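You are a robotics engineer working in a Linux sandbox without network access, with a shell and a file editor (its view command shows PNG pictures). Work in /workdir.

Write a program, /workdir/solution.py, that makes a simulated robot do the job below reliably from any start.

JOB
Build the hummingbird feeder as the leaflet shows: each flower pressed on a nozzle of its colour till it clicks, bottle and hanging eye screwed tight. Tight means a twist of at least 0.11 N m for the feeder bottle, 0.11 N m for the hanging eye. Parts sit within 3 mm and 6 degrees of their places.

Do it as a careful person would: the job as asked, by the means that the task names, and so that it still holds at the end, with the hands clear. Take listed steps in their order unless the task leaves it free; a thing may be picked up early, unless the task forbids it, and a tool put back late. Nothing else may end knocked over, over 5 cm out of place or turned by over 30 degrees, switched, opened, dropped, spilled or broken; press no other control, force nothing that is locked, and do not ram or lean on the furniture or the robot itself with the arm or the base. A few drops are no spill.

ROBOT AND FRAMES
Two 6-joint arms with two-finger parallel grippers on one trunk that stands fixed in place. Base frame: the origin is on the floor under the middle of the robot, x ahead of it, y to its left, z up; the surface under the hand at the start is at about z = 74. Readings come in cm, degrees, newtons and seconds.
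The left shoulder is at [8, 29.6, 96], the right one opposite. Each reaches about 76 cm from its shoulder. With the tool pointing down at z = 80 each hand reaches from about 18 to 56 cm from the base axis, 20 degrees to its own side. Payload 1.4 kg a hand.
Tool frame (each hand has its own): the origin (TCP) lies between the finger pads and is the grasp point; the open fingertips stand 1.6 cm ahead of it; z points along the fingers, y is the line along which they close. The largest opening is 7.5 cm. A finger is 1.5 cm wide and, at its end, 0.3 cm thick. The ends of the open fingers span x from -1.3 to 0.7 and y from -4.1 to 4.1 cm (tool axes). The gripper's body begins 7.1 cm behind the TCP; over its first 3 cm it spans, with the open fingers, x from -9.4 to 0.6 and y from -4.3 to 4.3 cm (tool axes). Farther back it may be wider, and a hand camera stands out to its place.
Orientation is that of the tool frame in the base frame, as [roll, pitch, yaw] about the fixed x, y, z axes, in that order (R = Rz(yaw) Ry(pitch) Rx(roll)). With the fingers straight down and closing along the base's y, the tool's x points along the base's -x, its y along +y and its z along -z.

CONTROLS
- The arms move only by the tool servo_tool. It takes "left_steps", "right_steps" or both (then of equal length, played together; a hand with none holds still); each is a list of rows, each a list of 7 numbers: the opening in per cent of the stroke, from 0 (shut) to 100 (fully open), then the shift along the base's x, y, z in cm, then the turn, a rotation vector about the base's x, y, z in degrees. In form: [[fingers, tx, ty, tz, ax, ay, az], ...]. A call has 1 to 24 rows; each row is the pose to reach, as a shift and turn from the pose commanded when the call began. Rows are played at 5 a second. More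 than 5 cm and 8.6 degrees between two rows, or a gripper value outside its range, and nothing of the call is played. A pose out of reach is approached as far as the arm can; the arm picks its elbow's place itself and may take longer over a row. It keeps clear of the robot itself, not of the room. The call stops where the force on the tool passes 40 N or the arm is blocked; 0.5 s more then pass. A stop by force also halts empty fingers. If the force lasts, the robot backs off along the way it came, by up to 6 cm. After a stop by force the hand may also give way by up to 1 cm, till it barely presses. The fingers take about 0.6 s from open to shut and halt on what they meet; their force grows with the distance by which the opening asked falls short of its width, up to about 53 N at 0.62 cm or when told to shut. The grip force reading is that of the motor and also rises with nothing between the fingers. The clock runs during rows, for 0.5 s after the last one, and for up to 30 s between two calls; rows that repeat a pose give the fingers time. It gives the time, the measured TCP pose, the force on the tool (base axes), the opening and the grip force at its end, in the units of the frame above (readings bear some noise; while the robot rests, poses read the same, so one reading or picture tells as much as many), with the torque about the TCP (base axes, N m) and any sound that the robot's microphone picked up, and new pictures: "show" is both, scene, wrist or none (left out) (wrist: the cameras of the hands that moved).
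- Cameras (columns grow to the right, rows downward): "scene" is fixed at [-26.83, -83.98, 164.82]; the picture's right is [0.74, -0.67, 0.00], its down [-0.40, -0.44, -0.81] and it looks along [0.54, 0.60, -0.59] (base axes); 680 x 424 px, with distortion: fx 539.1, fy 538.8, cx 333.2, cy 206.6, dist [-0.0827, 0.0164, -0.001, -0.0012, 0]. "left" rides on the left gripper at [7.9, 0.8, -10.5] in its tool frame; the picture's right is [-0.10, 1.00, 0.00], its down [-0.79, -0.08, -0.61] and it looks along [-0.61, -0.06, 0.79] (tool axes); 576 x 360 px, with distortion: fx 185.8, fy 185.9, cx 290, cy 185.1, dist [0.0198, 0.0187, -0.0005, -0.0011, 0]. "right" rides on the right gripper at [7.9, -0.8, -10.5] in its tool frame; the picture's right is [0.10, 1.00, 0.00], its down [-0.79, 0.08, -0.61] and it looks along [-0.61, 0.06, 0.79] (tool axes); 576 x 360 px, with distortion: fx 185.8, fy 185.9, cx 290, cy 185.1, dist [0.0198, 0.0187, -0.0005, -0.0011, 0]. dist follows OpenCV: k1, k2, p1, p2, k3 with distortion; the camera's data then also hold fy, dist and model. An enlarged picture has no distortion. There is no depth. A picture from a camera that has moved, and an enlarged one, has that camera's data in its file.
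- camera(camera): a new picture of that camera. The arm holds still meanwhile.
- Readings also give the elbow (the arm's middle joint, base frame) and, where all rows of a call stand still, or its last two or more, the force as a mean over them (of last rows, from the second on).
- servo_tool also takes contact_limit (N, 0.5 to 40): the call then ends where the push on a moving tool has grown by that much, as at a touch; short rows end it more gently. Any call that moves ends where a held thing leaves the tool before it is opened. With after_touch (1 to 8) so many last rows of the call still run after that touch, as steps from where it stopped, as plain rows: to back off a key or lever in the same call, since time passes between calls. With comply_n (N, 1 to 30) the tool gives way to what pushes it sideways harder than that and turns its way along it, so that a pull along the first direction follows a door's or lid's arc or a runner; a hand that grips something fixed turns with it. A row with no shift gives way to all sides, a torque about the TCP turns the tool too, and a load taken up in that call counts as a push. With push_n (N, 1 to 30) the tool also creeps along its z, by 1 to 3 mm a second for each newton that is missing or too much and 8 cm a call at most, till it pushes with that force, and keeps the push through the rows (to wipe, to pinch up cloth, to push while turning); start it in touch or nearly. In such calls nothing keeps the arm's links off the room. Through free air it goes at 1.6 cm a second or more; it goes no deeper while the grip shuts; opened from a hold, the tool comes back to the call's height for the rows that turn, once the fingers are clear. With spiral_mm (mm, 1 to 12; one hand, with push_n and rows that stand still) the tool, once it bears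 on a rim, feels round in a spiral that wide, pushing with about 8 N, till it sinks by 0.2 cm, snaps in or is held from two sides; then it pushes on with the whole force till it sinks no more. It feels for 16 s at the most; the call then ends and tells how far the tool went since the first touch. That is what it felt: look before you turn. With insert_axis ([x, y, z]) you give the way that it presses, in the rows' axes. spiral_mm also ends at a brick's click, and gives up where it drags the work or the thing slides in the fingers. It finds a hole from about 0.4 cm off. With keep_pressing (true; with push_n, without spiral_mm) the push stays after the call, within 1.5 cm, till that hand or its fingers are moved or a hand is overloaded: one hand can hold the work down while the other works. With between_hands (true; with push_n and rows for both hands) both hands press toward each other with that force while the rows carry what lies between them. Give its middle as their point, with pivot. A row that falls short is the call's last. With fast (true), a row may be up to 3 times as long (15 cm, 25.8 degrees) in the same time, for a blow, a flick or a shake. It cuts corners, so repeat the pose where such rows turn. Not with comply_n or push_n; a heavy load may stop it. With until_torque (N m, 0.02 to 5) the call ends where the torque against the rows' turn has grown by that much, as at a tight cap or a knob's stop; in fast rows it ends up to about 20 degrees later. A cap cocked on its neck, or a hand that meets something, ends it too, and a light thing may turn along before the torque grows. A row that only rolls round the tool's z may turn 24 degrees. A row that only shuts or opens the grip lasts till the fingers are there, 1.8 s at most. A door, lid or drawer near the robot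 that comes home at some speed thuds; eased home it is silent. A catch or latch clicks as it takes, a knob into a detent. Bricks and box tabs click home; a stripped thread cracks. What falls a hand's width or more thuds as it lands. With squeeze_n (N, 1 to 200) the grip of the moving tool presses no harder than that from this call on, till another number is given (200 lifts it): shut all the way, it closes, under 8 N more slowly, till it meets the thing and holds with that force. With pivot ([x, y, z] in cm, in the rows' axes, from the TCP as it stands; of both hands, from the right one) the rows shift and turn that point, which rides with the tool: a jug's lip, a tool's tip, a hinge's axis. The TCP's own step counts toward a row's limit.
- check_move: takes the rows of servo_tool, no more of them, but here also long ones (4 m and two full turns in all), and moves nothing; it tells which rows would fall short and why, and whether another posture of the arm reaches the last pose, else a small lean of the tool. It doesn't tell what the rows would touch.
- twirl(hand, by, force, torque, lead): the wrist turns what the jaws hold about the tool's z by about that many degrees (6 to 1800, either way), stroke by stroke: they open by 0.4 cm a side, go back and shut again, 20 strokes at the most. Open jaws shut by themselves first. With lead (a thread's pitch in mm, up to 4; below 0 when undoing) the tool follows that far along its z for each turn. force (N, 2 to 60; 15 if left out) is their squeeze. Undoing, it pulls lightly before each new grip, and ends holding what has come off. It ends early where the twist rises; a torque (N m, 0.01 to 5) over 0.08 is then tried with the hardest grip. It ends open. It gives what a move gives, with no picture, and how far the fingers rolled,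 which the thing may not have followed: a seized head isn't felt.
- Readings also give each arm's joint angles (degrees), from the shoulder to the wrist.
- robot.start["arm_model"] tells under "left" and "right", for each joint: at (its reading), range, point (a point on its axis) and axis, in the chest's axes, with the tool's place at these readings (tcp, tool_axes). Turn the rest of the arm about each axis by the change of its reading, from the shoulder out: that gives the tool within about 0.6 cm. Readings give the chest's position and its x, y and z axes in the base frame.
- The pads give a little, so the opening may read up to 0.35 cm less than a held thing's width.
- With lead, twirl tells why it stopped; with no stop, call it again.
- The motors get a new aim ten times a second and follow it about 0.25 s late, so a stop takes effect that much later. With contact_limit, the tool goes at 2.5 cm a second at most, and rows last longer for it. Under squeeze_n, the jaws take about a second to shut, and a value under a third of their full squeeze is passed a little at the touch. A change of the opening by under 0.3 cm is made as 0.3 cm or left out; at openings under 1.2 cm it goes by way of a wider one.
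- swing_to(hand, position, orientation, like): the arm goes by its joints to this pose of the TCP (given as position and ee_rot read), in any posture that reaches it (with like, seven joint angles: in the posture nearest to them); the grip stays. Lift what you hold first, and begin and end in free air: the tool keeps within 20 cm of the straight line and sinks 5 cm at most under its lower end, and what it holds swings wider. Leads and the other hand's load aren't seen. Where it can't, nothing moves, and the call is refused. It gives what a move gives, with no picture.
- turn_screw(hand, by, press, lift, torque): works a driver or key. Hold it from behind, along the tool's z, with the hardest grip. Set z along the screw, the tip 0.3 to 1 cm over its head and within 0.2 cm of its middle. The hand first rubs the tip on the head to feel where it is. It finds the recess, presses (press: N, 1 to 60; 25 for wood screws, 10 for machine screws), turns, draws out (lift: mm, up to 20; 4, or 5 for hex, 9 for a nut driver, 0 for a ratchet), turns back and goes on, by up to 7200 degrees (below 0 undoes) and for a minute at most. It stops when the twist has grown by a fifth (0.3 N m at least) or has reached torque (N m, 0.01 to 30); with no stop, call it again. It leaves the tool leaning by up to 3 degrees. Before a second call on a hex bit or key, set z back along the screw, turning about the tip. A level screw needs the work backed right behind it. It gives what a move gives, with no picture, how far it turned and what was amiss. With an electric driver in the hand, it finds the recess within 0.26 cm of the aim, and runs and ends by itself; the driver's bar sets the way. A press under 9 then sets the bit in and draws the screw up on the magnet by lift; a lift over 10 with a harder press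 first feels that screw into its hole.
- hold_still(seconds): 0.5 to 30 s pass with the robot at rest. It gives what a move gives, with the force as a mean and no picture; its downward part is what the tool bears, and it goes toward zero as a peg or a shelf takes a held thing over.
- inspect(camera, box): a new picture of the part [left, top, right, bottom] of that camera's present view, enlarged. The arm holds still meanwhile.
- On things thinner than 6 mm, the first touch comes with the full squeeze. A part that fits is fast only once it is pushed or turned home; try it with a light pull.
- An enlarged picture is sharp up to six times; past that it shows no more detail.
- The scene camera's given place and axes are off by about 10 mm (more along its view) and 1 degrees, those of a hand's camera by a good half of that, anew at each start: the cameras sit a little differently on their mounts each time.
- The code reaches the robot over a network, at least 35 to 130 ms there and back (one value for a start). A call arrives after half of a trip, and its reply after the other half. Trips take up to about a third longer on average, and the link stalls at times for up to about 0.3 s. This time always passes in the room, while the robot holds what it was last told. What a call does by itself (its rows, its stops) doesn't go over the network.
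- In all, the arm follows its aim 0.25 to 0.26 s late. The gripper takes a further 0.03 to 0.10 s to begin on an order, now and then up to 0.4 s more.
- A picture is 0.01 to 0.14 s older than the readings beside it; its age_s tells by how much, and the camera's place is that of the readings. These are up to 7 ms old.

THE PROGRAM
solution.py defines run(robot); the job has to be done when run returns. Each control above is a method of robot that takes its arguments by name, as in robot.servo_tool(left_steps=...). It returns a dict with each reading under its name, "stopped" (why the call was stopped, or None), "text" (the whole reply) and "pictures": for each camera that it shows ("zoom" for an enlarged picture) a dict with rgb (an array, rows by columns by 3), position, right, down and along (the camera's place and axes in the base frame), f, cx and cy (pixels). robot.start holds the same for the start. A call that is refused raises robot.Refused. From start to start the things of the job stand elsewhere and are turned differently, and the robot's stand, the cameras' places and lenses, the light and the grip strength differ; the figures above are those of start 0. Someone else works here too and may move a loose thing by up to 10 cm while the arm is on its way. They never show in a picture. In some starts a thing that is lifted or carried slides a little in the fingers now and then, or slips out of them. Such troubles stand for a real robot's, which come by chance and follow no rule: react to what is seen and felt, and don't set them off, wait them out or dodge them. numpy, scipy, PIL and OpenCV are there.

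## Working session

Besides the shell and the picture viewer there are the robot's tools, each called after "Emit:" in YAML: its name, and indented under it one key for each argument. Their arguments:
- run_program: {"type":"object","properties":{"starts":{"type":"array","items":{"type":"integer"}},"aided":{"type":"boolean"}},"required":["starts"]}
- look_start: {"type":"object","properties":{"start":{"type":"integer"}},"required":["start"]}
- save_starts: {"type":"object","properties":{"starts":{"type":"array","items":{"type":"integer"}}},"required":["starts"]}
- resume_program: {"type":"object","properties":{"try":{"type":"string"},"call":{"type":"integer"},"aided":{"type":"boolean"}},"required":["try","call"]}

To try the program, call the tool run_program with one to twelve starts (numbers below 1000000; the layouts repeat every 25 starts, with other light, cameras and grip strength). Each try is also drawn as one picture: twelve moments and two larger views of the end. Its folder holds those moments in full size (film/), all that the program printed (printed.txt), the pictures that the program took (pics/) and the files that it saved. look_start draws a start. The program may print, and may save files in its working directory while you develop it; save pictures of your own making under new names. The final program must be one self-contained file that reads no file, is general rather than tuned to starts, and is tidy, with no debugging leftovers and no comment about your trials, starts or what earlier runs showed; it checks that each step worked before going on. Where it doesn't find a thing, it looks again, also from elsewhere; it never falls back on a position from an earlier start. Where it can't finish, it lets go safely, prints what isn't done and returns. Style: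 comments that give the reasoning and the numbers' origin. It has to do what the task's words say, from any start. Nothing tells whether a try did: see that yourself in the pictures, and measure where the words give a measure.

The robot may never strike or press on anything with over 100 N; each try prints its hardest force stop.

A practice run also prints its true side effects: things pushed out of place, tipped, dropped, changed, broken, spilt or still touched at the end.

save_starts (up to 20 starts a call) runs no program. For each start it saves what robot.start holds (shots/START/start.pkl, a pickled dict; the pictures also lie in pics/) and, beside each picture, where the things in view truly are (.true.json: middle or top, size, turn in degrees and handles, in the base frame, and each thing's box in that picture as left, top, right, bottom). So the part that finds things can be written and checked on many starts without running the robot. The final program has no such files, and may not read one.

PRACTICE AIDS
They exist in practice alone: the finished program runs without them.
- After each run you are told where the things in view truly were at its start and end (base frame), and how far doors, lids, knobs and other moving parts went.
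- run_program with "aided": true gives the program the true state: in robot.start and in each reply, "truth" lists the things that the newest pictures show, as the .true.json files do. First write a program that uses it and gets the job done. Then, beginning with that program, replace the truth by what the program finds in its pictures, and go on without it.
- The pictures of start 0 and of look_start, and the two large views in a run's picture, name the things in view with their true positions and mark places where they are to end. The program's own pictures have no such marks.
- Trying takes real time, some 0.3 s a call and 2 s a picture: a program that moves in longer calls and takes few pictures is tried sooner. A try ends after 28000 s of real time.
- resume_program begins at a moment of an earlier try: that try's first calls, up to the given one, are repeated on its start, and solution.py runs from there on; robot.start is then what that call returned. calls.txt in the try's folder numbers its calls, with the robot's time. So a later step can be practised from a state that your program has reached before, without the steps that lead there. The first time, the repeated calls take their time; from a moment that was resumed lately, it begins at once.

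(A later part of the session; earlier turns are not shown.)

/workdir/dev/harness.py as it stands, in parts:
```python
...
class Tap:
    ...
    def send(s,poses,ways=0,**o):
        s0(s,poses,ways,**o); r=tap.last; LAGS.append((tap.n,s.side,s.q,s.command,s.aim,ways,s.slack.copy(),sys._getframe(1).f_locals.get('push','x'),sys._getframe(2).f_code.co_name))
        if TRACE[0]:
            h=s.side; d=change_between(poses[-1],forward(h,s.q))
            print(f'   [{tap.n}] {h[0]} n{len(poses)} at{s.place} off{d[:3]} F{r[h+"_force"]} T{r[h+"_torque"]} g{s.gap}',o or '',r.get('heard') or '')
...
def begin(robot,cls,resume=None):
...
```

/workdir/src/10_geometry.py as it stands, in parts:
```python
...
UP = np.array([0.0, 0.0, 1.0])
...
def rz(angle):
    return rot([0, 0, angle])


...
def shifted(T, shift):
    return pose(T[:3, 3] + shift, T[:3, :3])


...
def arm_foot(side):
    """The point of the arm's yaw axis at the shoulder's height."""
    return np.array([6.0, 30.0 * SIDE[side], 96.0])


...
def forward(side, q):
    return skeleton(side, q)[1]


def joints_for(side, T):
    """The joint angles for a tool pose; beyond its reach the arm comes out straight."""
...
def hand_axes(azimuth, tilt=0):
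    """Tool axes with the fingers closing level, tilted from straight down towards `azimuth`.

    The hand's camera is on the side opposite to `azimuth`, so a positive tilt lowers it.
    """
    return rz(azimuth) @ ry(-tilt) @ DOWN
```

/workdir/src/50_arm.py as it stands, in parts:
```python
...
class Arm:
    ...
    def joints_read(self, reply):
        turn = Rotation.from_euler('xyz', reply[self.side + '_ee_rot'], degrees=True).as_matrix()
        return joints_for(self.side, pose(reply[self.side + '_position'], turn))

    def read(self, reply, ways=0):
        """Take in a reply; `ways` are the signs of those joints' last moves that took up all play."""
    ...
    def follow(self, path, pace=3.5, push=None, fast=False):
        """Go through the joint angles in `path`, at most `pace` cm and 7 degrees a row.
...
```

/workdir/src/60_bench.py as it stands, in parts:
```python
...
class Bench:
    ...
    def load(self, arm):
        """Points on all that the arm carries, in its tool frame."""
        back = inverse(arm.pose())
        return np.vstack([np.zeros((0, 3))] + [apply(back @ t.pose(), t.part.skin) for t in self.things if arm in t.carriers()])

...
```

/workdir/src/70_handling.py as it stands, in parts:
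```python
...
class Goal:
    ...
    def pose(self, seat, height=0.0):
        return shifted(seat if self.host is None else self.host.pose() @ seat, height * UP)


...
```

View /workdir/pics/a.png

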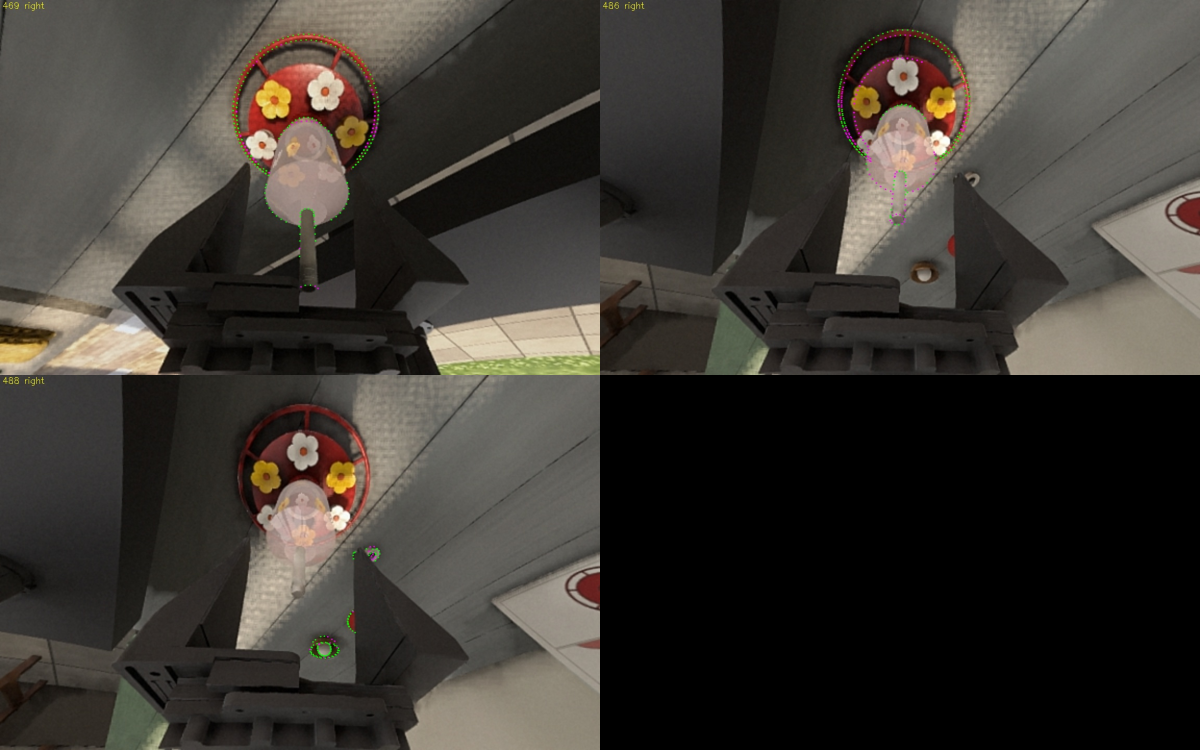

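```bash
cd /workdir; cat > dev/l1.py <<'E'
import pickle,glob,numpy as np,sys
sys.path.insert(0,'/workdir/dev')
exec(''.join(open(f).read() for f in sorted(glob.glob('/workdir/src/*.py'))))
np.set_printoptions(precision=2,suppress=True,linewidth=220)
rows=[]
for r in sorted(glob.glob('/workdir/runs/'+sys.argv[1]+'*')):
    L=pickle.load(open(r+'/lags.pkl','rb'))
    for a,b,c in zip(L,L[1:],L[2:]):
        if c[8]=='descend':
            # a: before, b: first slide, c: insisting
            side=c[1]; goal=forward(side,b[4])[:3,3]
            e1=forward(side,b[2])[:3,3]-goal; e2=forward(side,c[2])[:3,3]-goal
            print(r[-2:],c[0],side[0],'run',(b[4]-a[2]).round(1),'short',(b[4]-b[2]).round(1),'then',(b[4]-c[2]).round(1),'e',e1.round(1),e2.round(1))
E
python3 dev/l1.py 030 | head -70; grep -h "left the tool\|has left" runs/*/log.txt | cut -c1-160 | sort | uniq -c
```

```text
75 39 l run [-0.1  3.2  2.6 -6.2  0.1  0.2] short [ 0.1  0.9 -0.9  0.4  0.1  0.1] then [-0.6 -0.2 -0.4 -0.3 -0.1 -0.3] e [-0.1 -0.   0.3] [-0.1  0.6 -0.3]
75 55 l run [ 0.1  3.8  2.8 -6.2 -0.1  0.1] short [ 0.1  0.2 -0.7  0.2  0.1  0.1] then [ 0.1 -0.2 -0.  -0.   0.1 -0.2] e [-0.3  0.1 -0.1] [-0.1 -0.  -0.2]
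75 82 l run [-0.1  5.7 -3.4 -2.2  0.1 -0.1] short [-0.2  0.2 -0.5  0.   0.1 -0.1] then [-0.  -0.  -0.1  0.3  0.1  0.1] e [-0.2  0.2 -0.1] [ 0.1  0.  -0.1]
75 97 l run [-0.   2.5  1.1 -3.5  0.   0. ] short [-0.7  0.4  0.  -0.   0.3 -0. ] then [ 0.5  0.3 -0.1  0.5 -0.4 -0.1] e [0.4 0.2 0.3] [-0.1 -0.4  0.3]
75 171 l run [ 0.3  3.6  1.1 -4.9  0.  -0.1] short [-0.  -0.1 -0.1 -0.4  0.  -0. ] then [-0.1 -0.1 -0.1  0.3  0.  -0. ] e [-0.2 -0.1 -0.1] [ 0.   0.1 -0.1]
75 262 l run [-0.2  2.2  2.4 -5.   0.2 -0.4] short [-0.   0.6 -0.1  0.3  0.  -0.5] then [-0.   0.2  0.3 -0.3 -0.2 -0.3] e [0.3 0.1 0.5] [0.  0.1 0.3]
79 39 r run [  3.4  12.7  -0.2 -14.1  -1.7  -3.3] short [ 0.2  0.1  0.2  0.3 -0.   0.1] then [ 0.1 -0.2 -0.4 -0.1  0.   0.1] e [0.3 0.1 0.2] [-0.3 -0.3 -0.3]
79 94 l run [ 0.1  3.3  2.2 -5.5 -0.2 -0. ] short [ 0.2  0.2  0.4 -0.2 -0.2 -0. ] then [-0.   0.  -0.2  0.3  0.2  0. ] e [ 0.2 -0.2  0.3] [ 0.  -0.  -0.1]
79 134 l run [-0.2  0.9  2.8 -3.4 -0.1  0. ] short [ 0.1  0.5  1.3 -1.   0.1 -0.1] then [-0.   1.   0.4 -0.3  0.3 -0. ] e [ 0.1 -0.4  1. ] [ 0.1 -0.3  0.9]
79 145 l run [-0.2  0.9  2.3 -3.3  0.1  0. ] short [ 0.1  0.4  0.3 -0.5  0.1 -0. ] then [-0.1 -0.  -0.   0.2  0.1 -0.1] e [-0.1 -0.1  0.4] [ 0.1  0.  -0. ]
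79 147 l run [-0.1  1.4  1.9 -3.3 -0.   0.1] short [-0.2  0.2  0.7 -0.7  0.2  0. ] then [ 0.1  0.1  0.4 -0.2 -0.4 -0.1] e [ 0.2 -0.   0.5] [ 0.1 -0.1  0.2]
79 162 l run [-0.1  3.   2.1 -5.1  0.1 -0.2] short [-0.   0.2  0.5 -0.2  0.2 -0.2] then [ 0.  -0.4  0.3 -0.2 -0.2  0.2] e [ 0.2 -0.2  0.3] [ 0.   0.1 -0.2]
79 232 l run [-0.1  6.7 -6.1 -0.5 -0.1  0. ] short [ 0.   0.4 -1.4  0.   0.   0.1] then [ 0.  -0.4  0.5  0.1 -0.   0.1] e [-0.5 -0.1 -0.4] [ 0.2  0.  -0. ]
79 297 l run [-0.1  1.8  3.2 -5.4 -0.  -0.1] short [-0.1 -0.2  1.2 -1.2 -0.   0. ] then [ 0.3 -0.2 -1.   0.8 -0.2  0.2] e [0.  0.1 0.4] [-0.2 -0.2 -0.6]
79 384 l run [-0.   6.8 -6.3 -0.8  0.1 -0.1] short [-0.1 -0.2  1.1 -0.7  0.  -0. ] then [ 0.3  0.1 -0.1  0.3  0.2  0.2] e [0.2 0.1 0.3] [-0.  -0.4  0.1]
79 447 r run [ 0.2  0.8  1.4 -2.  -0.  -0.5] short [-0.1  0.3  0.3 -0.7  0.  -0.2] then [ 0.1  0.2  0.3 -0.5 -0.1  0.2] e [-0.1  0.   0.3] [ 0.  -0.1  0.2]
79 550 r run [-0.1 -0.2  7.9 -7.7  0.1 -0.1] short [-0.2  0.2  0.2 -0.3  0.2  0. ] then [ 0.3 -0.5 -0.   0.  -0.4  0.1] e [-0.1  0.   0.2] [ 0.  -0.  -0.3]
79 552 r run [ 0.1  0.9  6.7 -7.6 -0.  -0.1] short [ 0.1 -0.1  0.8 -0.9 -0.1  0.1] then [ 0.1  0.3  0.1 -0.2 -0.1 -0.1] e [ 0.  -0.   0.3] [ 0.  -0.   0.2]
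79 581 r run [ 0.1 -0.1  3.7 -3.8  0.1 -0.2] short [-0.2  0.   0.5 -0.6  0.1  0.1] then [ 0.4  0.1 -0.4  0.4 -0.5 -0.3] e [-0.1  0.1  0.2] [ 0.1 -0.1 -0.2]
79 618 r run [ 0.3  1.3  2.  -3.3 -0.5 -0.3] short [-0.   0.1  0.3  0.1 -0.2 -0.3] then [-0.  -0.1  0.   0.8 -0.1 -0.2] e [0.1 0.1 0.3] [0.1 0.1 0.3]
79 676 r run [ 0.1  2.3  0.1 -2.6  0.8  0. ] short [-0.4  0.9 -0.1 -0.7  1.2  0.5] then [-0.  -0.1  0.3 -0.2  0.6 -0.4] e [0.1 0.  0.8] [0.2 0.  0.2]
80 65 l run [ 0.   1.3  4.4 -6.   0.1 -0.1] short [-0.2  0.3 -0.3 -0.2  0.1  0.2] then [ 0.1 -0.6  2.6  0.2 -0.1 -0.3] e [-0.1  0.2  0.2] [1.1 0.1 0.4]
80 79 l run [-0.   2.6  2.7 -4.8  0.1  0.3] short [-0.1 -0.   0.7 -0.4 -0.1  0.3] then [-0.1 -0.  -0.6  0.5  0.8  0.2] e [0.2 0.2 0.3] [-0.1 -0.1 -0.3]
80 100 l run [-0.   1.7  1.7 -3.3 -0.   0. ] short [-0.  -0.1  0.8 -0.8  0.   0. ] then [ 0.   0.7 -0.6  0.3 -0.  -0. ] e [ 0.  -0.   0.2] [-0.  -0.   0.3]
80 224 l run [ 0.2  5.   2.2 -7.4 -0.  -0.2] short [ 0.1  0.1 -0.3 -0.1 -0.   0.1] then [ 0.  -0.4  0.6 -0.1 -0.2  0.1] e [-0.2 -0.1 -0. ] [ 0.2  0.2 -0. ]
82 127 r run [-0.5  8.1 -8.7  0.1  0.4  0.7] short [-0.1  0.5 -1.1 -0.3  0.3  0. ] then [-0.  -0.4  0.8  0.2 -0.1 -0.2] e [-0.4 -0.2 -0.2] [0.2 0.1 0.1]
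82 149 l run [ 0.   4.7  0.6 -5.  -0.1 -0.2] short [ 0.  -0.  -0.3 -0.  -0.1  0.1] then [ 0.  -0.2  0.4 -0.  -0.2  0.2] e [-0.2  0.1 -0.1] [ 0.2 -0.   0. ]
83 125 l run [ 0.2  0.1  2.9 -3.1  0.2 -0.1] short [-0.8  0.1 -1.   0.7  0.2  0.2] then [ 0.5  0.1  2.7 -3.2  0.1 -0.3] e [ 0.4  0.4 -0.3] [-0.5 -0.1  1.3]
83 158 l run [-0.2  0.1  3.7 -4.   0.2  0.1] short [-0.  -0.4 -1.   0.9  0.2  0. ] then [ 0.1 -0.2  0.6 -1.7  0.1  0. ] e [-0.1  0.1 -0.7] [-0.4  0.4  0.2]
83 160 l run [-0.   0.9  3.2 -4.2 -0.   0. ] short [ 0.1  0.6 -0.6  0.5  0.  -0. ] then [-1.  -0.7  1.9 -2.1  0.  -0.2] e [-0.1 -0.2  0.2] [0.5 0.6 0.3]
83 186 l run [ 0.1  1.4  0.5 -2.  -0.3  0. ] short [-0.   0.3  0.2 -0.5  0.7  0.2] then [-0.1  0.3  0.2 -0.5 -0.2  0. ] e [ 0.1 -0.1  0.3] [-0.   0.1  0.3]
83 270 l run [ 0.2  8.  -8.3  0.6 -0.1 -0.3] short [-0.   0.6 -1.6  0.7  0.  -0.2] then [-0.  -0.7  1.1 -0.8  0.   0.2] e [-0.2  0.1 -0.2] [-0.   0.  -0.3]
83 428 r run [-0.   0.9  1.  -1.7  0.1 -0. ] short [-0.2  0.4  0.3 -0.5  0.1  0.2] then [-0.   0.3  0.3 -0.6 -0.1 -0.1] e [-0.1  0.   0.3] [-0.   0.   0.3]
83 513 r run [-0.   1.3  3.9 -5.5 -0.2 -0.2] short [ 0.1  0.2  0.1 -0.  -0.2 -0.2] then [ 0.1 -0.4 -0.1 -0.   0.1 -0. ] e [0.1 0.  0.2] [-0.2 -0.1 -0.4]
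83 555 r run [-0.1  5.7  2.1 -7.8 -0.3 -0.2] short [ 0.3  0.2 -0.4  0.2 -0.3 -0.5] then [-0.  -0.4  1.5 -1.2  0.2  0.1] e [-0.2 -0.  -0. ] [ 0.5 -0.1  0.2]
83 577 r run [ 0.1  0.3  3.7 -3.9 -0.1 -0.3] short [-0.1 -0.7 -0.3 -0.1  0.2 -0.1] then [-0.1  1.2  0.5 -0.5 -0.   0. ] e [-0.1 -0.1 -0.5] [-0.   0.   0.8]
83 590 r run [ 0.   0.5  3.4 -3.6  0.  -0.3] short [-0.2 -0.6 -0.1 -0.2  0.1 -0. ] then [ 0.4  0.5 -0.2  0.  -0.3  0.3] e [-0.1 -0.  -0.3] [ 0.  -0.2  0.2]
83 592 r run [ 0.   0.4  4.6 -5.   0.  -0. ] short [ 0.3  0.7  0.2 -0.2 -0.5  0.2] then [-0.6  0.2  0.2 -0.3  0.7 -0.2] e [ 0.  -0.   0.4] [-0.1  0.1  0.2]
83 622 r run [ 0.1  0.6  1.3 -2.3 -0.2 -0.1] short [-0.1  0.2  0.4  0.1  0.2  0.2] then [-0.1  0.2 -0.1 -0.2  0.1 -0.7] e [0.  0.2 0.3] [-0.   0.   0.1]
83 721 r run [ 0.1  0.3  0.3 -0.3  0.2 -0.3] short [ 0.  -0.1 -0.5  0.3  0.  -0.3] then [-0.2  0.6  0.8 -0.6 -0.  -0.2] e [-0.  -0.1 -0.3] [-0.   0.1  0.7]
83 731 r run [-0.2 -0.4  6.7 -6.2  0.4 -0.1] short [-0.2  0.4 -0.2 -0.1 -0.2  0.1] then [ 0.3 -0.3  0.3 -0.   0.4  0.1] e [-0.2  0.1  0.2] [ 0.3 -0.1 -0. ]
      1    [67] servo_tool stopped in row 8 (left hand): the held thing left the tool; the commanded pose is now the measured one {}
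      1 cover: the left hand was stopped: stopped in row 8 (left hand): the held thing left the tool; the commanded pose is now the measured one
```

```bash
cd /workdir; cat > dev/l2.py <<'E'
import pickle,glob,numpy as np,sys
exec(''.join(open(f).read() for f in sorted(glob.glob('/workdir/src/*.py'))))
np.set_printoptions(precision=2,suppress=True,linewidth=220)
L=pickle.load(open(glob.glob('/workdir/runs/'+sys.argv[1]+'*')[0]+'/lags.pkl','rb'))
lo,hi=int(sys.argv[2]),int(sys.argv[3])
f=lambda v:' '.join(f'{x:5.1f}' for x in np.broadcast_to(v,6)[:5])
for a,b in zip(L,L[1:]):
    if lo<=b[0]<=hi: print(b[0],b[1][0],'q',f(b[2]),'|dq',f(b[2]-a[2]),'|cmd-q',f(b[3]-b[2]),'|aim-q',f(b[4]-b[2]),'|slack',f(b[6]),b[7],b[8])
E
python3 dev/l2.py 030_start83 105 128; echo; python3 dev/l2.py 030_start83 545 557
```

```text
105 l q -58.3  65.8  38.2  78.8  -1.0 |dq  -0.1   7.0 -12.8  10.0  -0.0 |cmd-q  -0.9   0.4   1.5  -1.9   0.3 |aim-q  -0.1  -0.5   0.7  -0.7   0.4 |slack   0.8   0.8   0.7   1.2   0.1 None settle
106 l q -58.6  65.8  39.6  77.5  -0.9 |dq  -0.3  -0.0   1.4  -1.3   0.1 |cmd-q  -0.7   0.2   0.3  -0.9   0.2 |aim-q   0.2  -0.3  -1.0   0.8   0.3 |slack   0.9   0.5   1.3   1.7   0.1 None settle
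107 l q -58.5  65.6  39.1  78.0  -0.7 |dq   0.1  -0.1  -0.5   0.4   0.2 |cmd-q  -0.7   0.2   0.6  -1.1  -0.0 |aim-q   0.1  -0.1  -0.6   0.4   0.1 |slack   0.8   0.3   1.2   1.5   0.1 None settle
108 l q -58.5  65.6  37.4  79.1  -0.7 |dq  -0.0   0.0  -1.7   1.1  -0.0 |cmd-q  -0.7   0.2   2.3  -2.1   0.0 |aim-q   0.1  -0.1   1.1  -0.7   0.1 |slack   0.8   0.3   1.2   1.5   0.1 None settle
112 l q -58.3  66.2  36.5  79.9  -1.0 |dq   0.2   0.5  -0.9   0.8  -0.3 |cmd-q  -0.8   0.3   1.8  -2.3   0.1 |aim-q  -0.1   0.0   0.7  -0.7   0.2 |slack   0.7   0.3   1.2   1.6   0.1 None settle
113 l q -58.4  66.2  38.6  78.7  -0.9 |dq  -0.1   0.1   2.1  -1.2   0.1 |cmd-q  -0.7   0.2  -0.1  -1.3   0.1 |aim-q   0.0  -0.1  -1.4   0.4   0.2 |slack   0.8   0.3   1.2   1.7   0.1 None settle
114 l q -58.3  66.1  37.3  78.7  -0.9 |dq   0.1  -0.1  -1.3   0.0  -0.0 |cmd-q  -0.8   0.2   1.2  -1.2   0.1 |aim-q  -0.1  -0.0   0.0   0.4   0.2 |slack   0.8   0.3   1.2   1.6   0.1 None settle
115 l q -58.4  66.6  35.2  80.1  -1.1 |dq  -0.1   0.4  -2.2   1.4  -0.1 |cmd-q  -0.7  -0.2   3.5  -2.6   0.3 |aim-q   0.0  -0.5   2.3  -1.1   0.4 |slack   0.8   0.2   1.2   1.5   0.1 None settle
119 l q -58.2  66.6  38.3  78.5  -0.9 |dq   0.2   0.1   3.2  -1.7   0.1 |cmd-q  -0.9  -0.2  -0.3  -0.7   0.0 |aim-q  -0.1  -0.3  -1.5   0.9   0.1 |slack   0.8   0.1   1.2   1.6   0.1 None settle
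120 l q -58.4  66.5  36.3  79.6  -1.0 |dq  -0.2  -0.2  -2.1   1.1  -0.1 |cmd-q  -0.7  -0.1   2.0  -1.8   0.2 |aim-q   0.1  -0.2   0.8  -0.3   0.3 |slack   0.8   0.1   1.2   1.5   0.1 None settle
121 l q -58.3  66.6  37.4  79.7  -1.0 |dq   0.1   0.1   1.2   0.1   0.0 |cmd-q  -0.8  -0.2   1.0  -2.0   0.2 |aim-q  -0.1  -0.3  -0.3  -0.5   0.3 |slack   0.8   0.1   1.3   1.5   0.1 None settle
122 l q -58.6  66.6  37.0  79.1  -0.9 |dq  -0.3   0.1  -0.4  -0.6   0.1 |cmd-q  -0.6  -0.3   1.4  -1.5   0.1 |aim-q   0.2  -0.4   0.2   0.1   0.2 |slack   0.8   0.1   1.2   1.6   0.1 None settle
124 l q -57.7  66.6  40.9  75.3  -0.9 |dq   0.9   0.0   3.9  -3.8   0.0 |cmd-q  -0.0   0.2   0.3  -0.9   0.3 |aim-q  -0.8   0.1  -1.0   0.7   0.2 |slack   0.7   0.1   1.3   1.6   0.1 0 slide
125 l q -59.0  66.7  37.2  79.2  -0.8 |dq  -1.3   0.0  -3.6   3.9   0.1 |cmd-q  -1.0   0.3   0.5  -0.9   0.3 |aim-q  -0.2   0.2   1.7  -2.5   0.2 |slack   0.7   0.1   1.3   1.6   0.1 0 descend
126 l q -59.0  66.7  33.6  83.2  -0.7 |dq   0.0   0.0  -3.7   3.9   0.0 |cmd-q  -0.2  -0.5   1.3  -1.3   0.2 |aim-q   0.6  -0.4   2.6  -2.9   0.1 |slack   0.7   0.1   1.3   1.6   0.1 None slide

549 r q  -7.1  11.9 123.0  46.4   0.5 |dq -41.2   3.3  24.1 -25.9  -1.5 |cmd-q  -0.3   0.3   1.4  -1.5  -0.4 |aim-q   0.4  -0.2   0.8  -1.0   0.0 |slack   0.7   0.5   0.6   0.5   0.4 None travel
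551 r q  -7.4  18.2 129.1  33.2   0.5 |dq  -0.3   6.3   6.1 -13.2   0.0 |cmd-q  -0.1   1.0   0.9  -0.7  -0.5 |aim-q   0.2   0.6  -0.2   0.1  -0.1 |slack   0.3   0.4   1.1   0.8   0.4 None travel
553 r q  -7.0  18.5 129.2  32.8   0.8 |dq   0.3   0.3   0.1  -0.4   0.3 |cmd-q  -0.4   0.7   1.2  -0.9  -0.7 |aim-q  -0.1  -0.2   0.3  -0.2  -0.3 |slack   0.3   0.8   0.9   0.8   0.4 None settle
554 r q  -7.4  24.1 131.7  24.8   0.8 |dq  -0.4   5.5   2.5  -8.0  -0.0 |cmd-q  -0.1   0.9   0.6  -0.7  -0.9 |aim-q   0.3   0.2  -0.4   0.2  -0.3 |slack   0.4   0.8   1.1   0.8   0.7 0 slide
555 r q  -7.1  24.6 129.8  26.2   0.3 |dq   0.3   0.5  -1.9   1.4  -0.5 |cmd-q   0.6   0.6  -0.0  -0.2  -0.7 |aim-q   0.3  -0.2   1.0  -1.1  -0.1 |slack   0.4   0.8   1.1   0.8   0.7 0 descend
556 r q  -7.1  24.6 129.8  26.2   0.2 |dq   0.0   0.0  -0.0   0.0  -0.1 |cmd-q   0.6   0.6   0.0  -0.3  -0.6 |aim-q  -0.0  -0.4   1.5  -1.2   0.3 |slack   0.4   0.8   1.1   0.8   0.7 x close_on
557 r q  -7.1  18.5 128.1  34.0   0.1 |dq   0.0  -6.1  -1.7   7.8  -0.1 |cmd-q   0.6  -0.6   0.0  -0.4  -0.6 |aim-q   0.3   0.1   1.1  -1.2   0.1 |slack   0.4   0.8   1.1   0.8   0.7 None slide
```

```bash
cd /workdir; cat > dev/x12.py <<'E'
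def experiment(robot):
    job,tap=begin(robot,Assembly); TRACE[0]=False
    arm=job.right; out=[]
    def play(qs):
        arm.send([forward(arm.side,q) for q in qs])
        return arm.joints_read(tap.last)
    for r,z,tilt in((56,88,10),(44,86,0),(32,90,0),(24,85,0)):
        T=pose(arm.foot[:3,3]*[1,1,0]+rz(-5)@[r,0,z],hand_axes(-5,tilt))
        arm.follow([joints_for('right',T)])
        q=joints_for('right',T); way=np.where(joints_for('right',shifted(T,-UP))>=q,1,-1); way[[0,4,5]]=1
        s=np.array([.5,.8,.7,.5,.35,.45]); a,b=q-way*(.7+s),q+way*s
        def leg(a,b,shares): return [a+(b-a)*k for k in shares]
        V={'A':leg(b,a,[.5,1])+leg(a,b,[.5,1,1]),
           'B':leg(b,a,[.5,1])+leg(a,b,[.4,.65,.82,.94,1,1]),
           'C':leg(b,a,[.5,.85,1,1])+leg(a,b,[.3,.5,.65,.78,.88,.95,1,1])}
        play([b,b])
        for name,qs in V.items():
            Q=np.array([play(qs) for _ in range(5)]); P=np.array([forward('right',x)[:3,3] for x in Q])
            print(r,name,'lag',((b-Q)*way).mean(0),'sd',Q.std(0),'tcp',P.mean(0)-T[:3,3],'sd',P.std(0))
        hi=joints_for('right',shifted(T,3.2*UP))
        V={'fast':leg(hi+way*s,b,[.25,.5,.75,1,1]),'ease':leg(hi+way*s,b,[.28,.56,.78,.91,.97,1,1])}
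        for name,qs in V.items():
            Q=[]
            for _ in range(4):
                Q.append(play(leg(b,hi-way*(s+.7),[.3,.6,.85,1,1])+leg(hi-way*(s+.7),hi+way*s,[.5,.85,1,1])+qs))
            Q=np.array(Q);P=np.array([forward('right',x)[:3,3] for x in Q])
            print(r,name,'lag',((b-Q)*way).mean(0),'sd',Q.std(0),'tcp',P.mean(0)-T[:3,3],'sd',P.std(0))
        arm.command=b; arm.aim=arm.q
E
dev/mk x12.py
```

```text
(no output)
```

Emit:
run_program:
  starts: [83,80]
  aided: true

```text
start 83: the program ran to its end; ended at 3 s after 2 calls; force stops 0; side effects: none; picture: runs/031_start83/film.png
truly, at the start (base frame, cm): feeder basin middle [60.8, -3.9, 76.7], turned -176.0 degrees; feeder cover middle [54.4, 16.6, 74.9], turned 69.0 degrees; rain hood middle [58.7, -23.7, 75.7], turned -90.0 degrees; ant cup middle [29.8, -33.6, 75.0], turned 44.0 degrees; yellow feeder flower middle [68.9, 8.9, 75.0], turned -8.0 degrees; white feeder flower middle [32.4, 31.2, 75.0], turned 135.0 degrees; yellow feeder flower middle [23.5, 31.1, 75.0], turned 162.0 degrees; white feeder flower middle [48.1, 47.3, 75.0], turned -146.0 degrees; yellow feeder flower middle [41.8, 5.3, 75.0], turned 110.0 degrees; white feeder flower middle [52.1, 38.1, 75.0], turned 31.0 degrees; feeder bottle middle [41.9, -7.1, 76.8], turned -52.0 degrees; hanging eye middle [39.6, -45.7, 74.9], turned -89.0 degrees; table football ball middle [50.7, -43.7, 76.3], turned 100.0 degrees; small wooden dish middle [51.1, -44.0, 75.4], turned -68.0 degrees
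truly, at the end (base frame, cm): feeder basin middle [60.8, -3.9, 76.7], turned -176.0 degrees; feeder cover middle [54.4, 16.6, 74.9], turned 69.0 degrees; rain hood middle [58.7, -23.7, 75.7], turned -90.0 degrees; ant cup middle [29.8, -33.6, 75.0], turned 44.0 degrees; yellow feeder flower middle [68.9, 8.9, 75.0], turned -8.0 degrees; white feeder flower middle [32.4, 31.2, 75.0], turned 135.0 degrees; yellow feeder flower middle [23.5, 31.1, 75.0], turned 162.0 degrees; white feeder flower middle [48.1, 47.3, 75.0], turned -146.0 degrees; yellow feeder flower middle [41.8, 5.3, 75.0], turned 110.0 degrees; white feeder flower middle [52.1, 38.1, 75.0], turned 31.0 degrees; feeder bottle middle [41.9, -7.1, 76.8], turned -52.0 degrees; hanging eye middle [39.6, -45.7, 74.9], turned -89.0 degrees; table football ball middle [50.7, -43.7, 76.3], turned 100.0 degrees; small wooden dish middle [51.1, -44.0, 75.4], turned -68.0 degrees; ball of twine middle [89.0, -51.0, 77.5], turned -90.0 degrees


The above exception was the direct cause of the following exception:

Traceback (most recent call last):
  File "solution.py", line 2126, in run
    try: experiment(robot)
         ~~~~~~~~~~^^^^^^^
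  File "solution.py", line 2213, in experiment
    play([b,b])
    ~~~~^^^^^^^
  File "solution.py", line 2202, in play
    arm.send([forward(arm.side,q) for q in qs])
    ~~~~~~~~^^^^^^^^^^^^^^^^^^^^^^^^^^^^^^^^^^^
  File "solution.py", line 2065, in send
    s0(s,poses,ways,**o); r=tap.last; LAGS.append((tap.n,s.side,s.q,s.command,s.aim,ways,s.slack.copy(),sys._getframe(1).f_locals.get('push','x'),sys._getframe(2).f_code.co_name))
    ~~^^^^^^^^^^^^^^^^^^
  File "solution.py", line 888, in send
    raise Trouble(f'a move of the {self.side} hand was refused: {refusal}') from refusal
<run_path>.Trouble: a move of the right hand was refused: row 1 steps farther than a row can; nothing moved

start 80: the program ran to its end; ended at 10 s after 6 calls; force stops 1, the hardest at 40 N; side effects: none; picture: runs/031_start80/film.png
truly, at the start (base frame, cm): feeder basin middle [61.2, -4.2, 76.7], turned 86.0 degrees; feeder cover middle [53.9, 34.1, 74.9], turned 80.0 degrees; rain hood middle [59.6, -23.8, 75.7], turned -88.0 degrees; ant cup middle [30.5, -40.2, 75.0], turned -118.0 degrees; yellow feeder flower middle [35.4, 11.4, 75.0], turned -21.0 degrees; white feeder flower middle [29.3, 40.2, 75.0], turned -134.0 degrees; yellow feeder flower middle [37.5, 34.5, 75.0], turned 133.0 degrees; white feeder flower middle [49.5, 52.0, 75.0], turned -120.0 degrees; yellow feeder flower middle [48.8, 21.1, 75.0], turned -90.0 degrees; white feeder flower middle [64.2, 17.9, 75.0], turned -41.0 degrees; feeder bottle middle [43.0, 7.3, 76.8], turned 145.0 degrees; hanging eye middle [45.3, -11.4, 74.9], turned 129.0 degrees; table football ball middle [54.6, -37.1, 76.3], turned 80.0 degrees; small wooden dish middle [54.9, -37.5, 75.4], turned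 -88.0 degrees
truly, at the end (base frame, cm): feeder basin middle [61.2, -4.2, 76.7], turned 86.0 degrees; feeder cover middle [53.9, 34.1, 74.9], turned 80.0 degrees; rain hood middle [59.6, -23.8, 75.7], turned -88.0 degrees; ant cup middle [30.5, -40.2, 75.0], turned -118.0 degrees; yellow feeder flower middle [35.4, 11.4, 75.0], turned -21.0 degrees; white feeder flower middle [29.3, 40.2, 75.0], turned -134.0 degrees; yellow feeder flower middle [37.5, 34.5, 75.0], turned 133.0 degrees; white feeder flower middle [49.5, 52.0, 75.0], turned -120.0 degrees; yellow feeder flower middle [48.8, 21.1, 75.0], turned -90.0 degrees; white feeder flower middle [64.2, 17.9, 75.0], turned -41.0 degrees; feeder bottle middle [43.0, 7.3, 76.8], turned 145.0 degrees; hanging eye middle [45.3, -11.4, 74.9], turned 129.0 degrees; table football ball middle [54.6, -37.1, 76.3], turned 80.0 degrees; small wooden dish middle [54.9, -37.5, 75.4], turned -88.0 degrees; ball of twine middle [89.0, -46.0, 77.5], turned -90.0 degrees
       ~~~~~~~~~~^^^^^^^
  File "solution.py", line 2215, in experiment
    Q=np.array([play(qs) for _ in range(5)]); P=np.array([forward('right',x)[:3,3] for x in Q])
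                ~~~~^^^^
  File "solution.py", line 2202, in play
    arm.send([forward(arm.side,q) for q in qs])
    ~~~~~~~~^^^^^^^^^^^^^^^^^^^^^^^^^^^^^^^^^^^
  File "solution.py", line 2065, in send
    s0(s,poses,ways,**o); r=tap.last; LAGS.append((tap.n,s.side,s.q,s.command,s.aim,ways,s.slack.copy(),sys._getframe(1).f_locals.get('push','x'),sys._getframe(2).f_code.co_name))
    ~~^^^^^^^^^^^^^^^^^^
  File "solution.py", line 895, in send
    raise Trouble(f'the {self.side} hand was stopped: {reply["stopped"]}')
<run_path>.Trouble: the right hand was stopped: stopped in row 4 (right hand): the force on the tool passed its limit at 40 N (the readings are from after the stop); the commanded pose is now the measured one
```

```bash
cd /workdir; python3 - <<'E'
exec(''.join(open(f).read() for f in sorted(__import__('glob').glob('/workdir/src/*.py'))))
np.set_printoptions(precision=1,suppress=True)
for r,z,tilt in((56,88,10),(54,86,20),(44,86,0),(32,90,0),(24,85,0)):
    T=pose(arm_foot('right')*[1,1,0]+rz(10)@[r,0,z],hand_axes(10,tilt)); print(r,joints_for('right',T),joints_for('right',shifted(T,3.2*UP)),T[:3,3])
E
sed -i 's/((56,88,10),/((54,86,20),/; s/rz(-5)/rz(10)/; s/hand_axes(-5/hand_axes(10/; s/        play(\[b,b\])/        play(arm.rows_between(arm.command,b,2) and [x for x in np.linspace(arm.command,b,4)[1:]]+[b])/' dev/x12.py; dev/mk x12.py
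```

```text
56 [10.  73.1 13.8 83.1 -0.  -0. ] [10.  70.1 13.8 86.2 -0.  -0. ] [ 61.1 -20.3  88. ]
54 [10.  59.3 43.1 57.6 -0.  -0. ] [10.  61.  32.5 66.5 -0.  -0. ] [ 59.2 -20.6  86. ]
44 [10.  53.5 54.  72.5 -0.   0. ] [10.  53.5 46.8 79.7 -0.   0. ] [ 49.3 -22.4  86. ]
32 [10.  22.3 96.2 61.5 -0.   0. ] [10.  20.9 90.7 68.4 -0.   0. ] [ 37.5 -24.4  90. ]
24 [ 10.   10.4 124.3  45.4  -0.   -0. ] [ 10.   7. 120.  53.  -0.  -0.] [ 29.6 -25.8  85. ]
```

Emit:
run_program:
  starts: [83,80]
  aided: true

```text
start 83: the program ran to its end; ended at 261 s after 100 calls; force stops 0; side effects: none; picture: runs/032_start83/film.png
truly, at the start (base frame, cm): feeder basin middle [60.8, -3.9, 76.7], turned -176.0 degrees; feeder cover middle [54.4, 16.6, 74.9], turned 69.0 degrees; rain hood middle [58.7, -23.7, 75.7], turned -90.0 degrees; ant cup middle [29.8, -33.6, 75.0], turned 44.0 degrees; yellow feeder flower middle [68.9, 8.9, 75.0], turned -8.0 degrees; white feeder flower middle [32.4, 31.2, 75.0], turned 135.0 degrees; yellow feeder flower middle [23.5, 31.1, 75.0], turned 162.0 degrees; white feeder flower middle [48.1, 47.3, 75.0], turned -146.0 degrees; yellow feeder flower middle [41.8, 5.3, 75.0], turned 110.0 degrees; white feeder flower middle [52.1, 38.1, 75.0], turned 31.0 degrees; feeder bottle middle [41.9, -7.1, 76.8], turned -52.0 degrees; hanging eye middle [39.6, -45.7, 74.9], turned -89.0 degrees; table football ball middle [50.7, -43.7, 76.3], turned 100.0 degrees; small wooden dish middle [51.1, -44.0, 75.4], turned -68.0 degrees
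truly, at the end (base frame, cm): feeder basin middle [60.8, -3.9, 76.7], turned -176.0 degrees; feeder cover middle [54.4, 16.6, 74.9], turned 69.0 degrees; rain hood middle [58.7, -23.7, 75.7], turned -90.0 degrees; ant cup middle [29.8, -33.6, 75.0], turned 44.0 degrees; yellow feeder flower middle [68.9, 8.9, 75.0], turned -8.0 degrees; white feeder flower middle [32.4, 31.2, 75.0], turned 135.0 degrees; yellow feeder flower middle [23.5, 31.1, 75.0], turned 162.0 degrees; white feeder flower middle [48.1, 47.3, 75.0], turned -146.0 degrees; yellow feeder flower middle [41.8, 5.3, 75.0], turned 110.0 degrees; white feeder flower middle [52.1, 38.1, 75.0], turned 31.0 degrees; feeder bottle middle [41.9, -7.1, 76.8], turned -52.0 degrees; hanging eye middle [39.6, -45.7, 74.9], turned -89.0 degrees; table football ball middle [50.7, -43.7, 76.3], turned 100.0 degrees; small wooden dish middle [51.1, -44.0, 75.4], turned -68.0 degrees
24 ease lag [0.23 0.8  0.18 0.28 0.33 0.32] sd [0.11 0.1  0.03 0.08 0.04 0.25] tcp [-0.26  0.06 -0.17] sd [0.02 0.05 0.04]
stat {'servo_tool': [100.0, 234.0]} real 234

start 80: the program ran to its end; ended at 262 s after 100 calls; force stops 0; side effects: none; picture: runs/032_start80/film.png
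truly, at the start (base frame, cm): feeder basin middle [61.2, -4.2, 76.7], turned 86.0 degrees; feeder cover middle [53.9, 34.1, 74.9], turned 80.0 degrees; rain hood middle [59.6, -23.8, 75.7], turned -88.0 degrees; ant cup middle [30.5, -40.2, 75.0], turned -118.0 degrees; yellow feeder flower middle [35.4, 11.4, 75.0], turned -21.0 degrees; white feeder flower middle [29.3, 40.2, 75.0], turned -134.0 degrees; yellow feeder flower middle [37.5, 34.5, 75.0], turned 133.0 degrees; white feeder flower middle [49.5, 52.0, 75.0], turned -120.0 degrees; yellow feeder flower middle [48.8, 21.1, 75.0], turned -90.0 degrees; white feeder flower middle [64.2, 17.9, 75.0], turned -41.0 degrees; feeder bottle middle [43.0, 7.3, 76.8], turned 145.0 degrees; hanging eye middle [45.3, -11.4, 74.9], turned 129.0 degrees; table football ball middle [54.6, -37.1, 76.3], turned 80.0 degrees; small wooden dish middle [54.9, -37.5, 75.4], turned -88.0 degrees
truly, at the end (base frame, cm): feeder basin middle [61.2, -4.2, 76.7], turned 86.0 degrees; feeder cover middle [53.9, 34.1, 74.9], turned 80.0 degrees; rain hood middle [59.6, -23.8, 75.7], turned -88.0 degrees; ant cup middle [30.5, -40.2, 75.0], turned -118.0 degrees; yellow feeder flower middle [35.4, 11.4, 75.0], turned -21.0 degrees; white feeder flower middle [29.3, 40.2, 75.0], turned -134.0 degrees; yellow feeder flower middle [37.5, 34.5, 75.0], turned 133.0 degrees; white feeder flower middle [49.5, 52.0, 75.0], turned -120.0 degrees; yellow feeder flower middle [48.8, 21.1, 75.0], turned -90.0 degrees; white feeder flower middle [64.2, 17.9, 75.0], turned -41.0 degrees; feeder bottle middle [43.0, 7.3, 76.8], turned 145.0 degrees; hanging eye middle [45.3, -11.4, 74.9], turned 129.0 degrees; table football ball middle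 [54.6, -37.1, 76.3], turned 80.0 degrees; small wooden dish middle [54.9, -37.5, 75.4], turned -88.0 degrees
24 ease lag [-0.15  0.81  0.45  0.45  0.33  0.45] sd [0.06 0.07 0.09 0.09 0.11 0.05] tcp [-0.19  0.25 -0.08] sd [0.02 0.02 0.03]
stat {'servo_tool': [100.0, 235.0]} real 235
```

```bash
cd /workdir; for s in 83 80; do cut -c1-170 runs/032_start$s/log.txt; done
```

```text
54 A lag [ 0.42  0.74 -0.49 -0.02  0.48  0.49] sd [0.11 0.2  0.48 0.34 0.07 0.12] tcp [-0.26 -0.01 -0.51] sd [0.08 0.09 0.18]
54 B lag [ 0.24  0.73 -0.26 -0.02  0.45  0.51] sd [0.05 0.11 0.33 0.2  0.07 0.07] tcp [-0.21  0.19 -0.39] sd [0.06 0.04 0.11]
54 C lag [ 0.22  0.57 -0.83 -0.38  0.56  0.64] sd [0.05 0.24 0.47 0.3  0.07 0.08] tcp [-0.26  0.17 -0.51] sd [0.05 0.04 0.08]
54 fast lag [ 0.25  0.84 -0.04  0.29  0.42  0.49] sd [0.1  0.43 0.75 0.45 0.2  0.11] tcp [-0.26  0.17 -0.4 ] sd [0.07 0.04 0.07]
54 ease lag [ 0.19  0.51 -0.47 -0.11  0.42  0.57] sd [0.07 0.52 0.9  0.55 0.17 0.1 ] tcp [-0.22  0.24 -0.3 ] sd [0.06 0.03 0.07]
44 A lag [ 0.34  1.06 -0.35 -0.27  0.41  0.53] sd [0.02 0.06 0.48 0.29 0.08 0.12] tcp [-0.12  0.09 -0.25] sd [0.1  0.01 0.19]
44 B lag [ 0.27  1.18 -0.6  -0.42  0.43  0.64] sd [0.07 0.09 0.31 0.16 0.1  0.05] tcp [-0.16  0.14 -0.27] sd [0.07 0.02 0.08]
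44 C lag [ 0.27  1.28 -0.8  -0.5   0.51  0.54] sd [0.06 0.14 0.3  0.26 0.08 0.13] tcp [-0.2   0.1  -0.27] sd [0.06 0.01 0.08]
44 fast lag [ 0.22  1.2  -0.61 -0.43  0.4   0.46] sd [0.03 0.22 0.12 0.08 0.05 0.05] tcp [-0.16  0.18 -0.25] sd [0.07 0.03 0.14]
44 ease lag [ 0.19  1.16 -0.37 -0.18  0.45  0.53] sd [0.06 0.16 0.4  0.32 0.07 0.1 ] tcp [-0.17  0.19 -0.17] sd [0.02 0.05 0.06]
32 A lag [ 0.32  1.28 -0.26 -0.08  0.43  0.51] sd [0.15 0.15 0.15 0.08 0.1  0.16] tcp [-0.23  0.04 -0.13] sd [0.04 0.09 0.06]
32 B lag [ 0.25  0.9  -0.04 -0.    0.41  0.54] sd [0.03 0.15 0.18 0.2  0.08 0.06] tcp [-0.19  0.09 -0.24] sd [0.02 0.03 0.01]
32 C lag [0.24 0.87 0.03 0.08 0.45 0.61] sd [0.03 0.09 0.17 0.14 0.11 0.07] tcp [-0.19  0.09 -0.23] sd [0.04 0.02 0.04]
32 fast lag [0.24 0.96 0.06 0.28 0.35 0.49] sd [0.09 0.14 0.11 0.07 0.1  0.12] tcp [-0.25  0.11 -0.15] sd [0.04 0.04 0.05]
32 ease lag [0.25 0.96 0.12 0.18 0.3  0.42] sd [0.05 0.11 0.1  0.12 0.05 0.17] tcp [-0.18  0.12 -0.14] sd [0.04 0.03 0.04]
24 A lag [0.34 0.94 0.14 0.16 0.41 0.47] sd [0.11 0.22 0.17 0.14 0.12 0.19] tcp [-0.2   0.01 -0.14] sd [0.07 0.04 0.03]
24 B lag [0.31 0.74 0.09 0.22 0.45 0.52] sd [0.09 0.06 0.09 0.11 0.06 0.11] tcp [-0.3   0.   -0.23] sd [0.03 0.03 0.03]
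24 C lag [0.23 0.89 0.03 0.2  0.45 0.64] sd [0.06 0.08 0.09 0.06 0.06 0.04] tcp [-0.3   0.05 -0.19] sd [0.04 0.02 0.01]
24 fast lag [0.24 0.8  0.26 0.39 0.4  0.46] sd [0.09 0.1  0.1  0.07 0.05 0.13] tcp [-0.25  0.05 -0.14] sd [0.03 0.05 0.02]
24 ease lag [0.23 0.8  0.18 0.28 0.33 0.32] sd [0.11 0.1  0.03 0.08 0.04 0.25] tcp [-0.26  0.06 -0.17] sd [0.02 0.05 0.04]
stat {'servo_tool': [100.0, 234.0]} real 234
54 A lag [0.19 1.03 0.3  0.59 0.34 0.25] sd [0.08 0.26 0.43 0.4  0.14 0.09] tcp [-0.29  0.23 -0.42] sd [0.05 0.08 0.26]
54 B lag [0.   0.96 0.57 0.6  0.45 0.5 ] sd [0.06 0.11 0.46 0.27 0.09 0.1 ] tcp [-0.2   0.41 -0.21] sd [0.07 0.04 0.17]
54 C lag [0.08 1.01 0.32 0.47 0.32 0.41] sd [0.05 0.08 0.2  0.14 0.15 0.1 ] tcp [-0.25  0.36 -0.38] sd [0.08 0.04 0.08]
54 fast lag [0.06 1.33 0.96 1.11 0.21 0.34] sd [0.07 0.47 0.98 0.53 0.13 0.11] tcp [-0.32  0.39 -0.38] sd [0.11 0.03 0.06]
54 ease lag [-0.02  0.99  0.33  0.51  0.37  0.35] sd [0.05 0.31 0.59 0.41 0.15 0.06] tcp [-0.27  0.44 -0.37] sd [0.03 0.02 0.01]
44 A lag [0.1  0.92 0.09 0.11 0.23 0.39] sd [0.07 0.09 0.35 0.12 0.12 0.08] tcp [-0.15  0.31 -0.16] sd [0.11 0.06 0.14]
44 B lag [0.06 0.9  0.51 0.39 0.19 0.45] sd [0.09 0.04 0.14 0.09 0.14 0.18] tcp [-0.09  0.37 -0.  ] sd [0.04 0.04 0.04]
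44 C lag [0.13 0.96 0.13 0.22 0.11 0.38] sd [0.05 0.11 0.39 0.25 0.05 0.11] tcp [-0.18  0.33 -0.11] sd [0.06 0.04 0.1 ]
44 fast lag [0.03 0.48 0.53 0.41 0.25 0.37] sd [0.1  0.2  0.17 0.06 0.07 0.09] tcp [-0.16  0.36 -0.31] sd [0.05 0.05 0.13]
44 ease lag [-0.01  0.48  0.33  0.36  0.22  0.49] sd [0.06 0.16 0.21 0.19 0.08 0.09] tcp [-0.24  0.39 -0.38] sd [0.03 0.04 0.04]
32 A lag [0.11 0.83 0.53 0.24 0.09 0.38] sd [0.04 0.09 0.18 0.11 0.05 0.11] tcp [-0.03  0.29 -0.06] sd [0.07 0.03 0.06]
32 B lag [-0.03  0.94  0.43  0.34  0.25  0.56] sd [0.08 0.09 0.13 0.12 0.18 0.17] tcp [-0.12  0.32 -0.04] sd [0.04 0.03 0.1 ]
32 C lag [0.03 0.94 0.49 0.4  0.31 0.6 ] sd [0.09 0.09 0.14 0.14 0.08 0.08] tcp [-0.1   0.27 -0.  ] sd [0.02 0.06 0.04]
32 fast lag [-0.11  0.73  0.7   0.56  0.28  0.46] sd [0.06 0.07 0.24 0.19 0.08 0.08] tcp [-0.1   0.35 -0.03] sd [0.05 0.04 0.07]
32 ease lag [-0.04  0.93  0.47  0.4   0.2   0.39] sd [0.09 0.12 0.06 0.1  0.05 0.15] tcp [-0.13  0.32 -0.02] sd [0.04 0.04 0.05]
24 A lag [0.1  1.03 0.43 0.48 0.19 0.41] sd [0.16 0.12 0.09 0.07 0.08 0.1 ] tcp [-0.16  0.19  0.  ] sd [0.03 0.06 0.04]
24 B lag [0.04 0.82 0.51 0.45 0.21 0.57] sd [0.14 0.11 0.11 0.07 0.14 0.18] tcp [-0.14  0.22 -0.05] sd [0.05 0.03 0.02]
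24 C lag [-0.02  0.87  0.41  0.38  0.21  0.59] sd [0.09 0.15 0.13 0.07 0.1  0.18] tcp [-0.17  0.24 -0.07] sd [0.04 0.04 0.04]
24 fast lag [-0.04  0.93  0.45  0.5   0.23  0.37] sd [0.08 0.15 0.17 0.18 0.08 0.1 ] tcp [-0.18  0.23 -0.03] sd [0.04 0.03 0.07]
24 ease lag [-0.15  0.81  0.45  0.45  0.33  0.45] sd [0.06 0.07 0.09 0.09 0.11 0.05] tcp [-0.19  0.25 -0.08] sd [0.02 0.02 0.03]
stat {'servo_tool': [100.0, 235.0]} real 235
```

```bash
cd /workdir; cat > dev/x13.py <<'E'
def experiment(robot):
    job,tap=begin(robot,Assembly); TRACE[0]=False
    arm=job.right; out=[]
    for r,z,tilt in((54,86,20),(32,90,0)):
        T=pose(arm.foot[:3,3]*[1,1,0]+rz(10)@[r,0,z],hand_axes(10,tilt))
        q=joints_for('right',T); arm.follow([q])
        for k in range(12):
            arm.follow([q+np.random.default_rng(k).normal(size=6)*1.5]); rep=tap.last
            J=np.delete(rep['right_joint angles'],2); print(r,'J',J,'ik-J',arm.joints_read(rep)-J*[1,1,1,1,1,1],'pos',rep['right_position'],rep['right_ee_rot'])
            out.append({k:v for k,v in rep.items() if k.startswith(('right','chest'))})
        for k in range(3):
            rep=tap.hold_still(seconds=.5); print('still',rep['right_joint angles'],rep['right_position'],rep['right_ee_rot'],rep.get('chest position'),rep.get('chest axes'))
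        rep=tap.camera(camera='right'); p=rep['pictures']['right']; print({k:v for k,v in p.items() if k!='rgb'},[k for k in rep])
    pickle.dump(out,open('reads.pkl','wb'))
E
dev/mk x13.py
```

```text
(no output)
```

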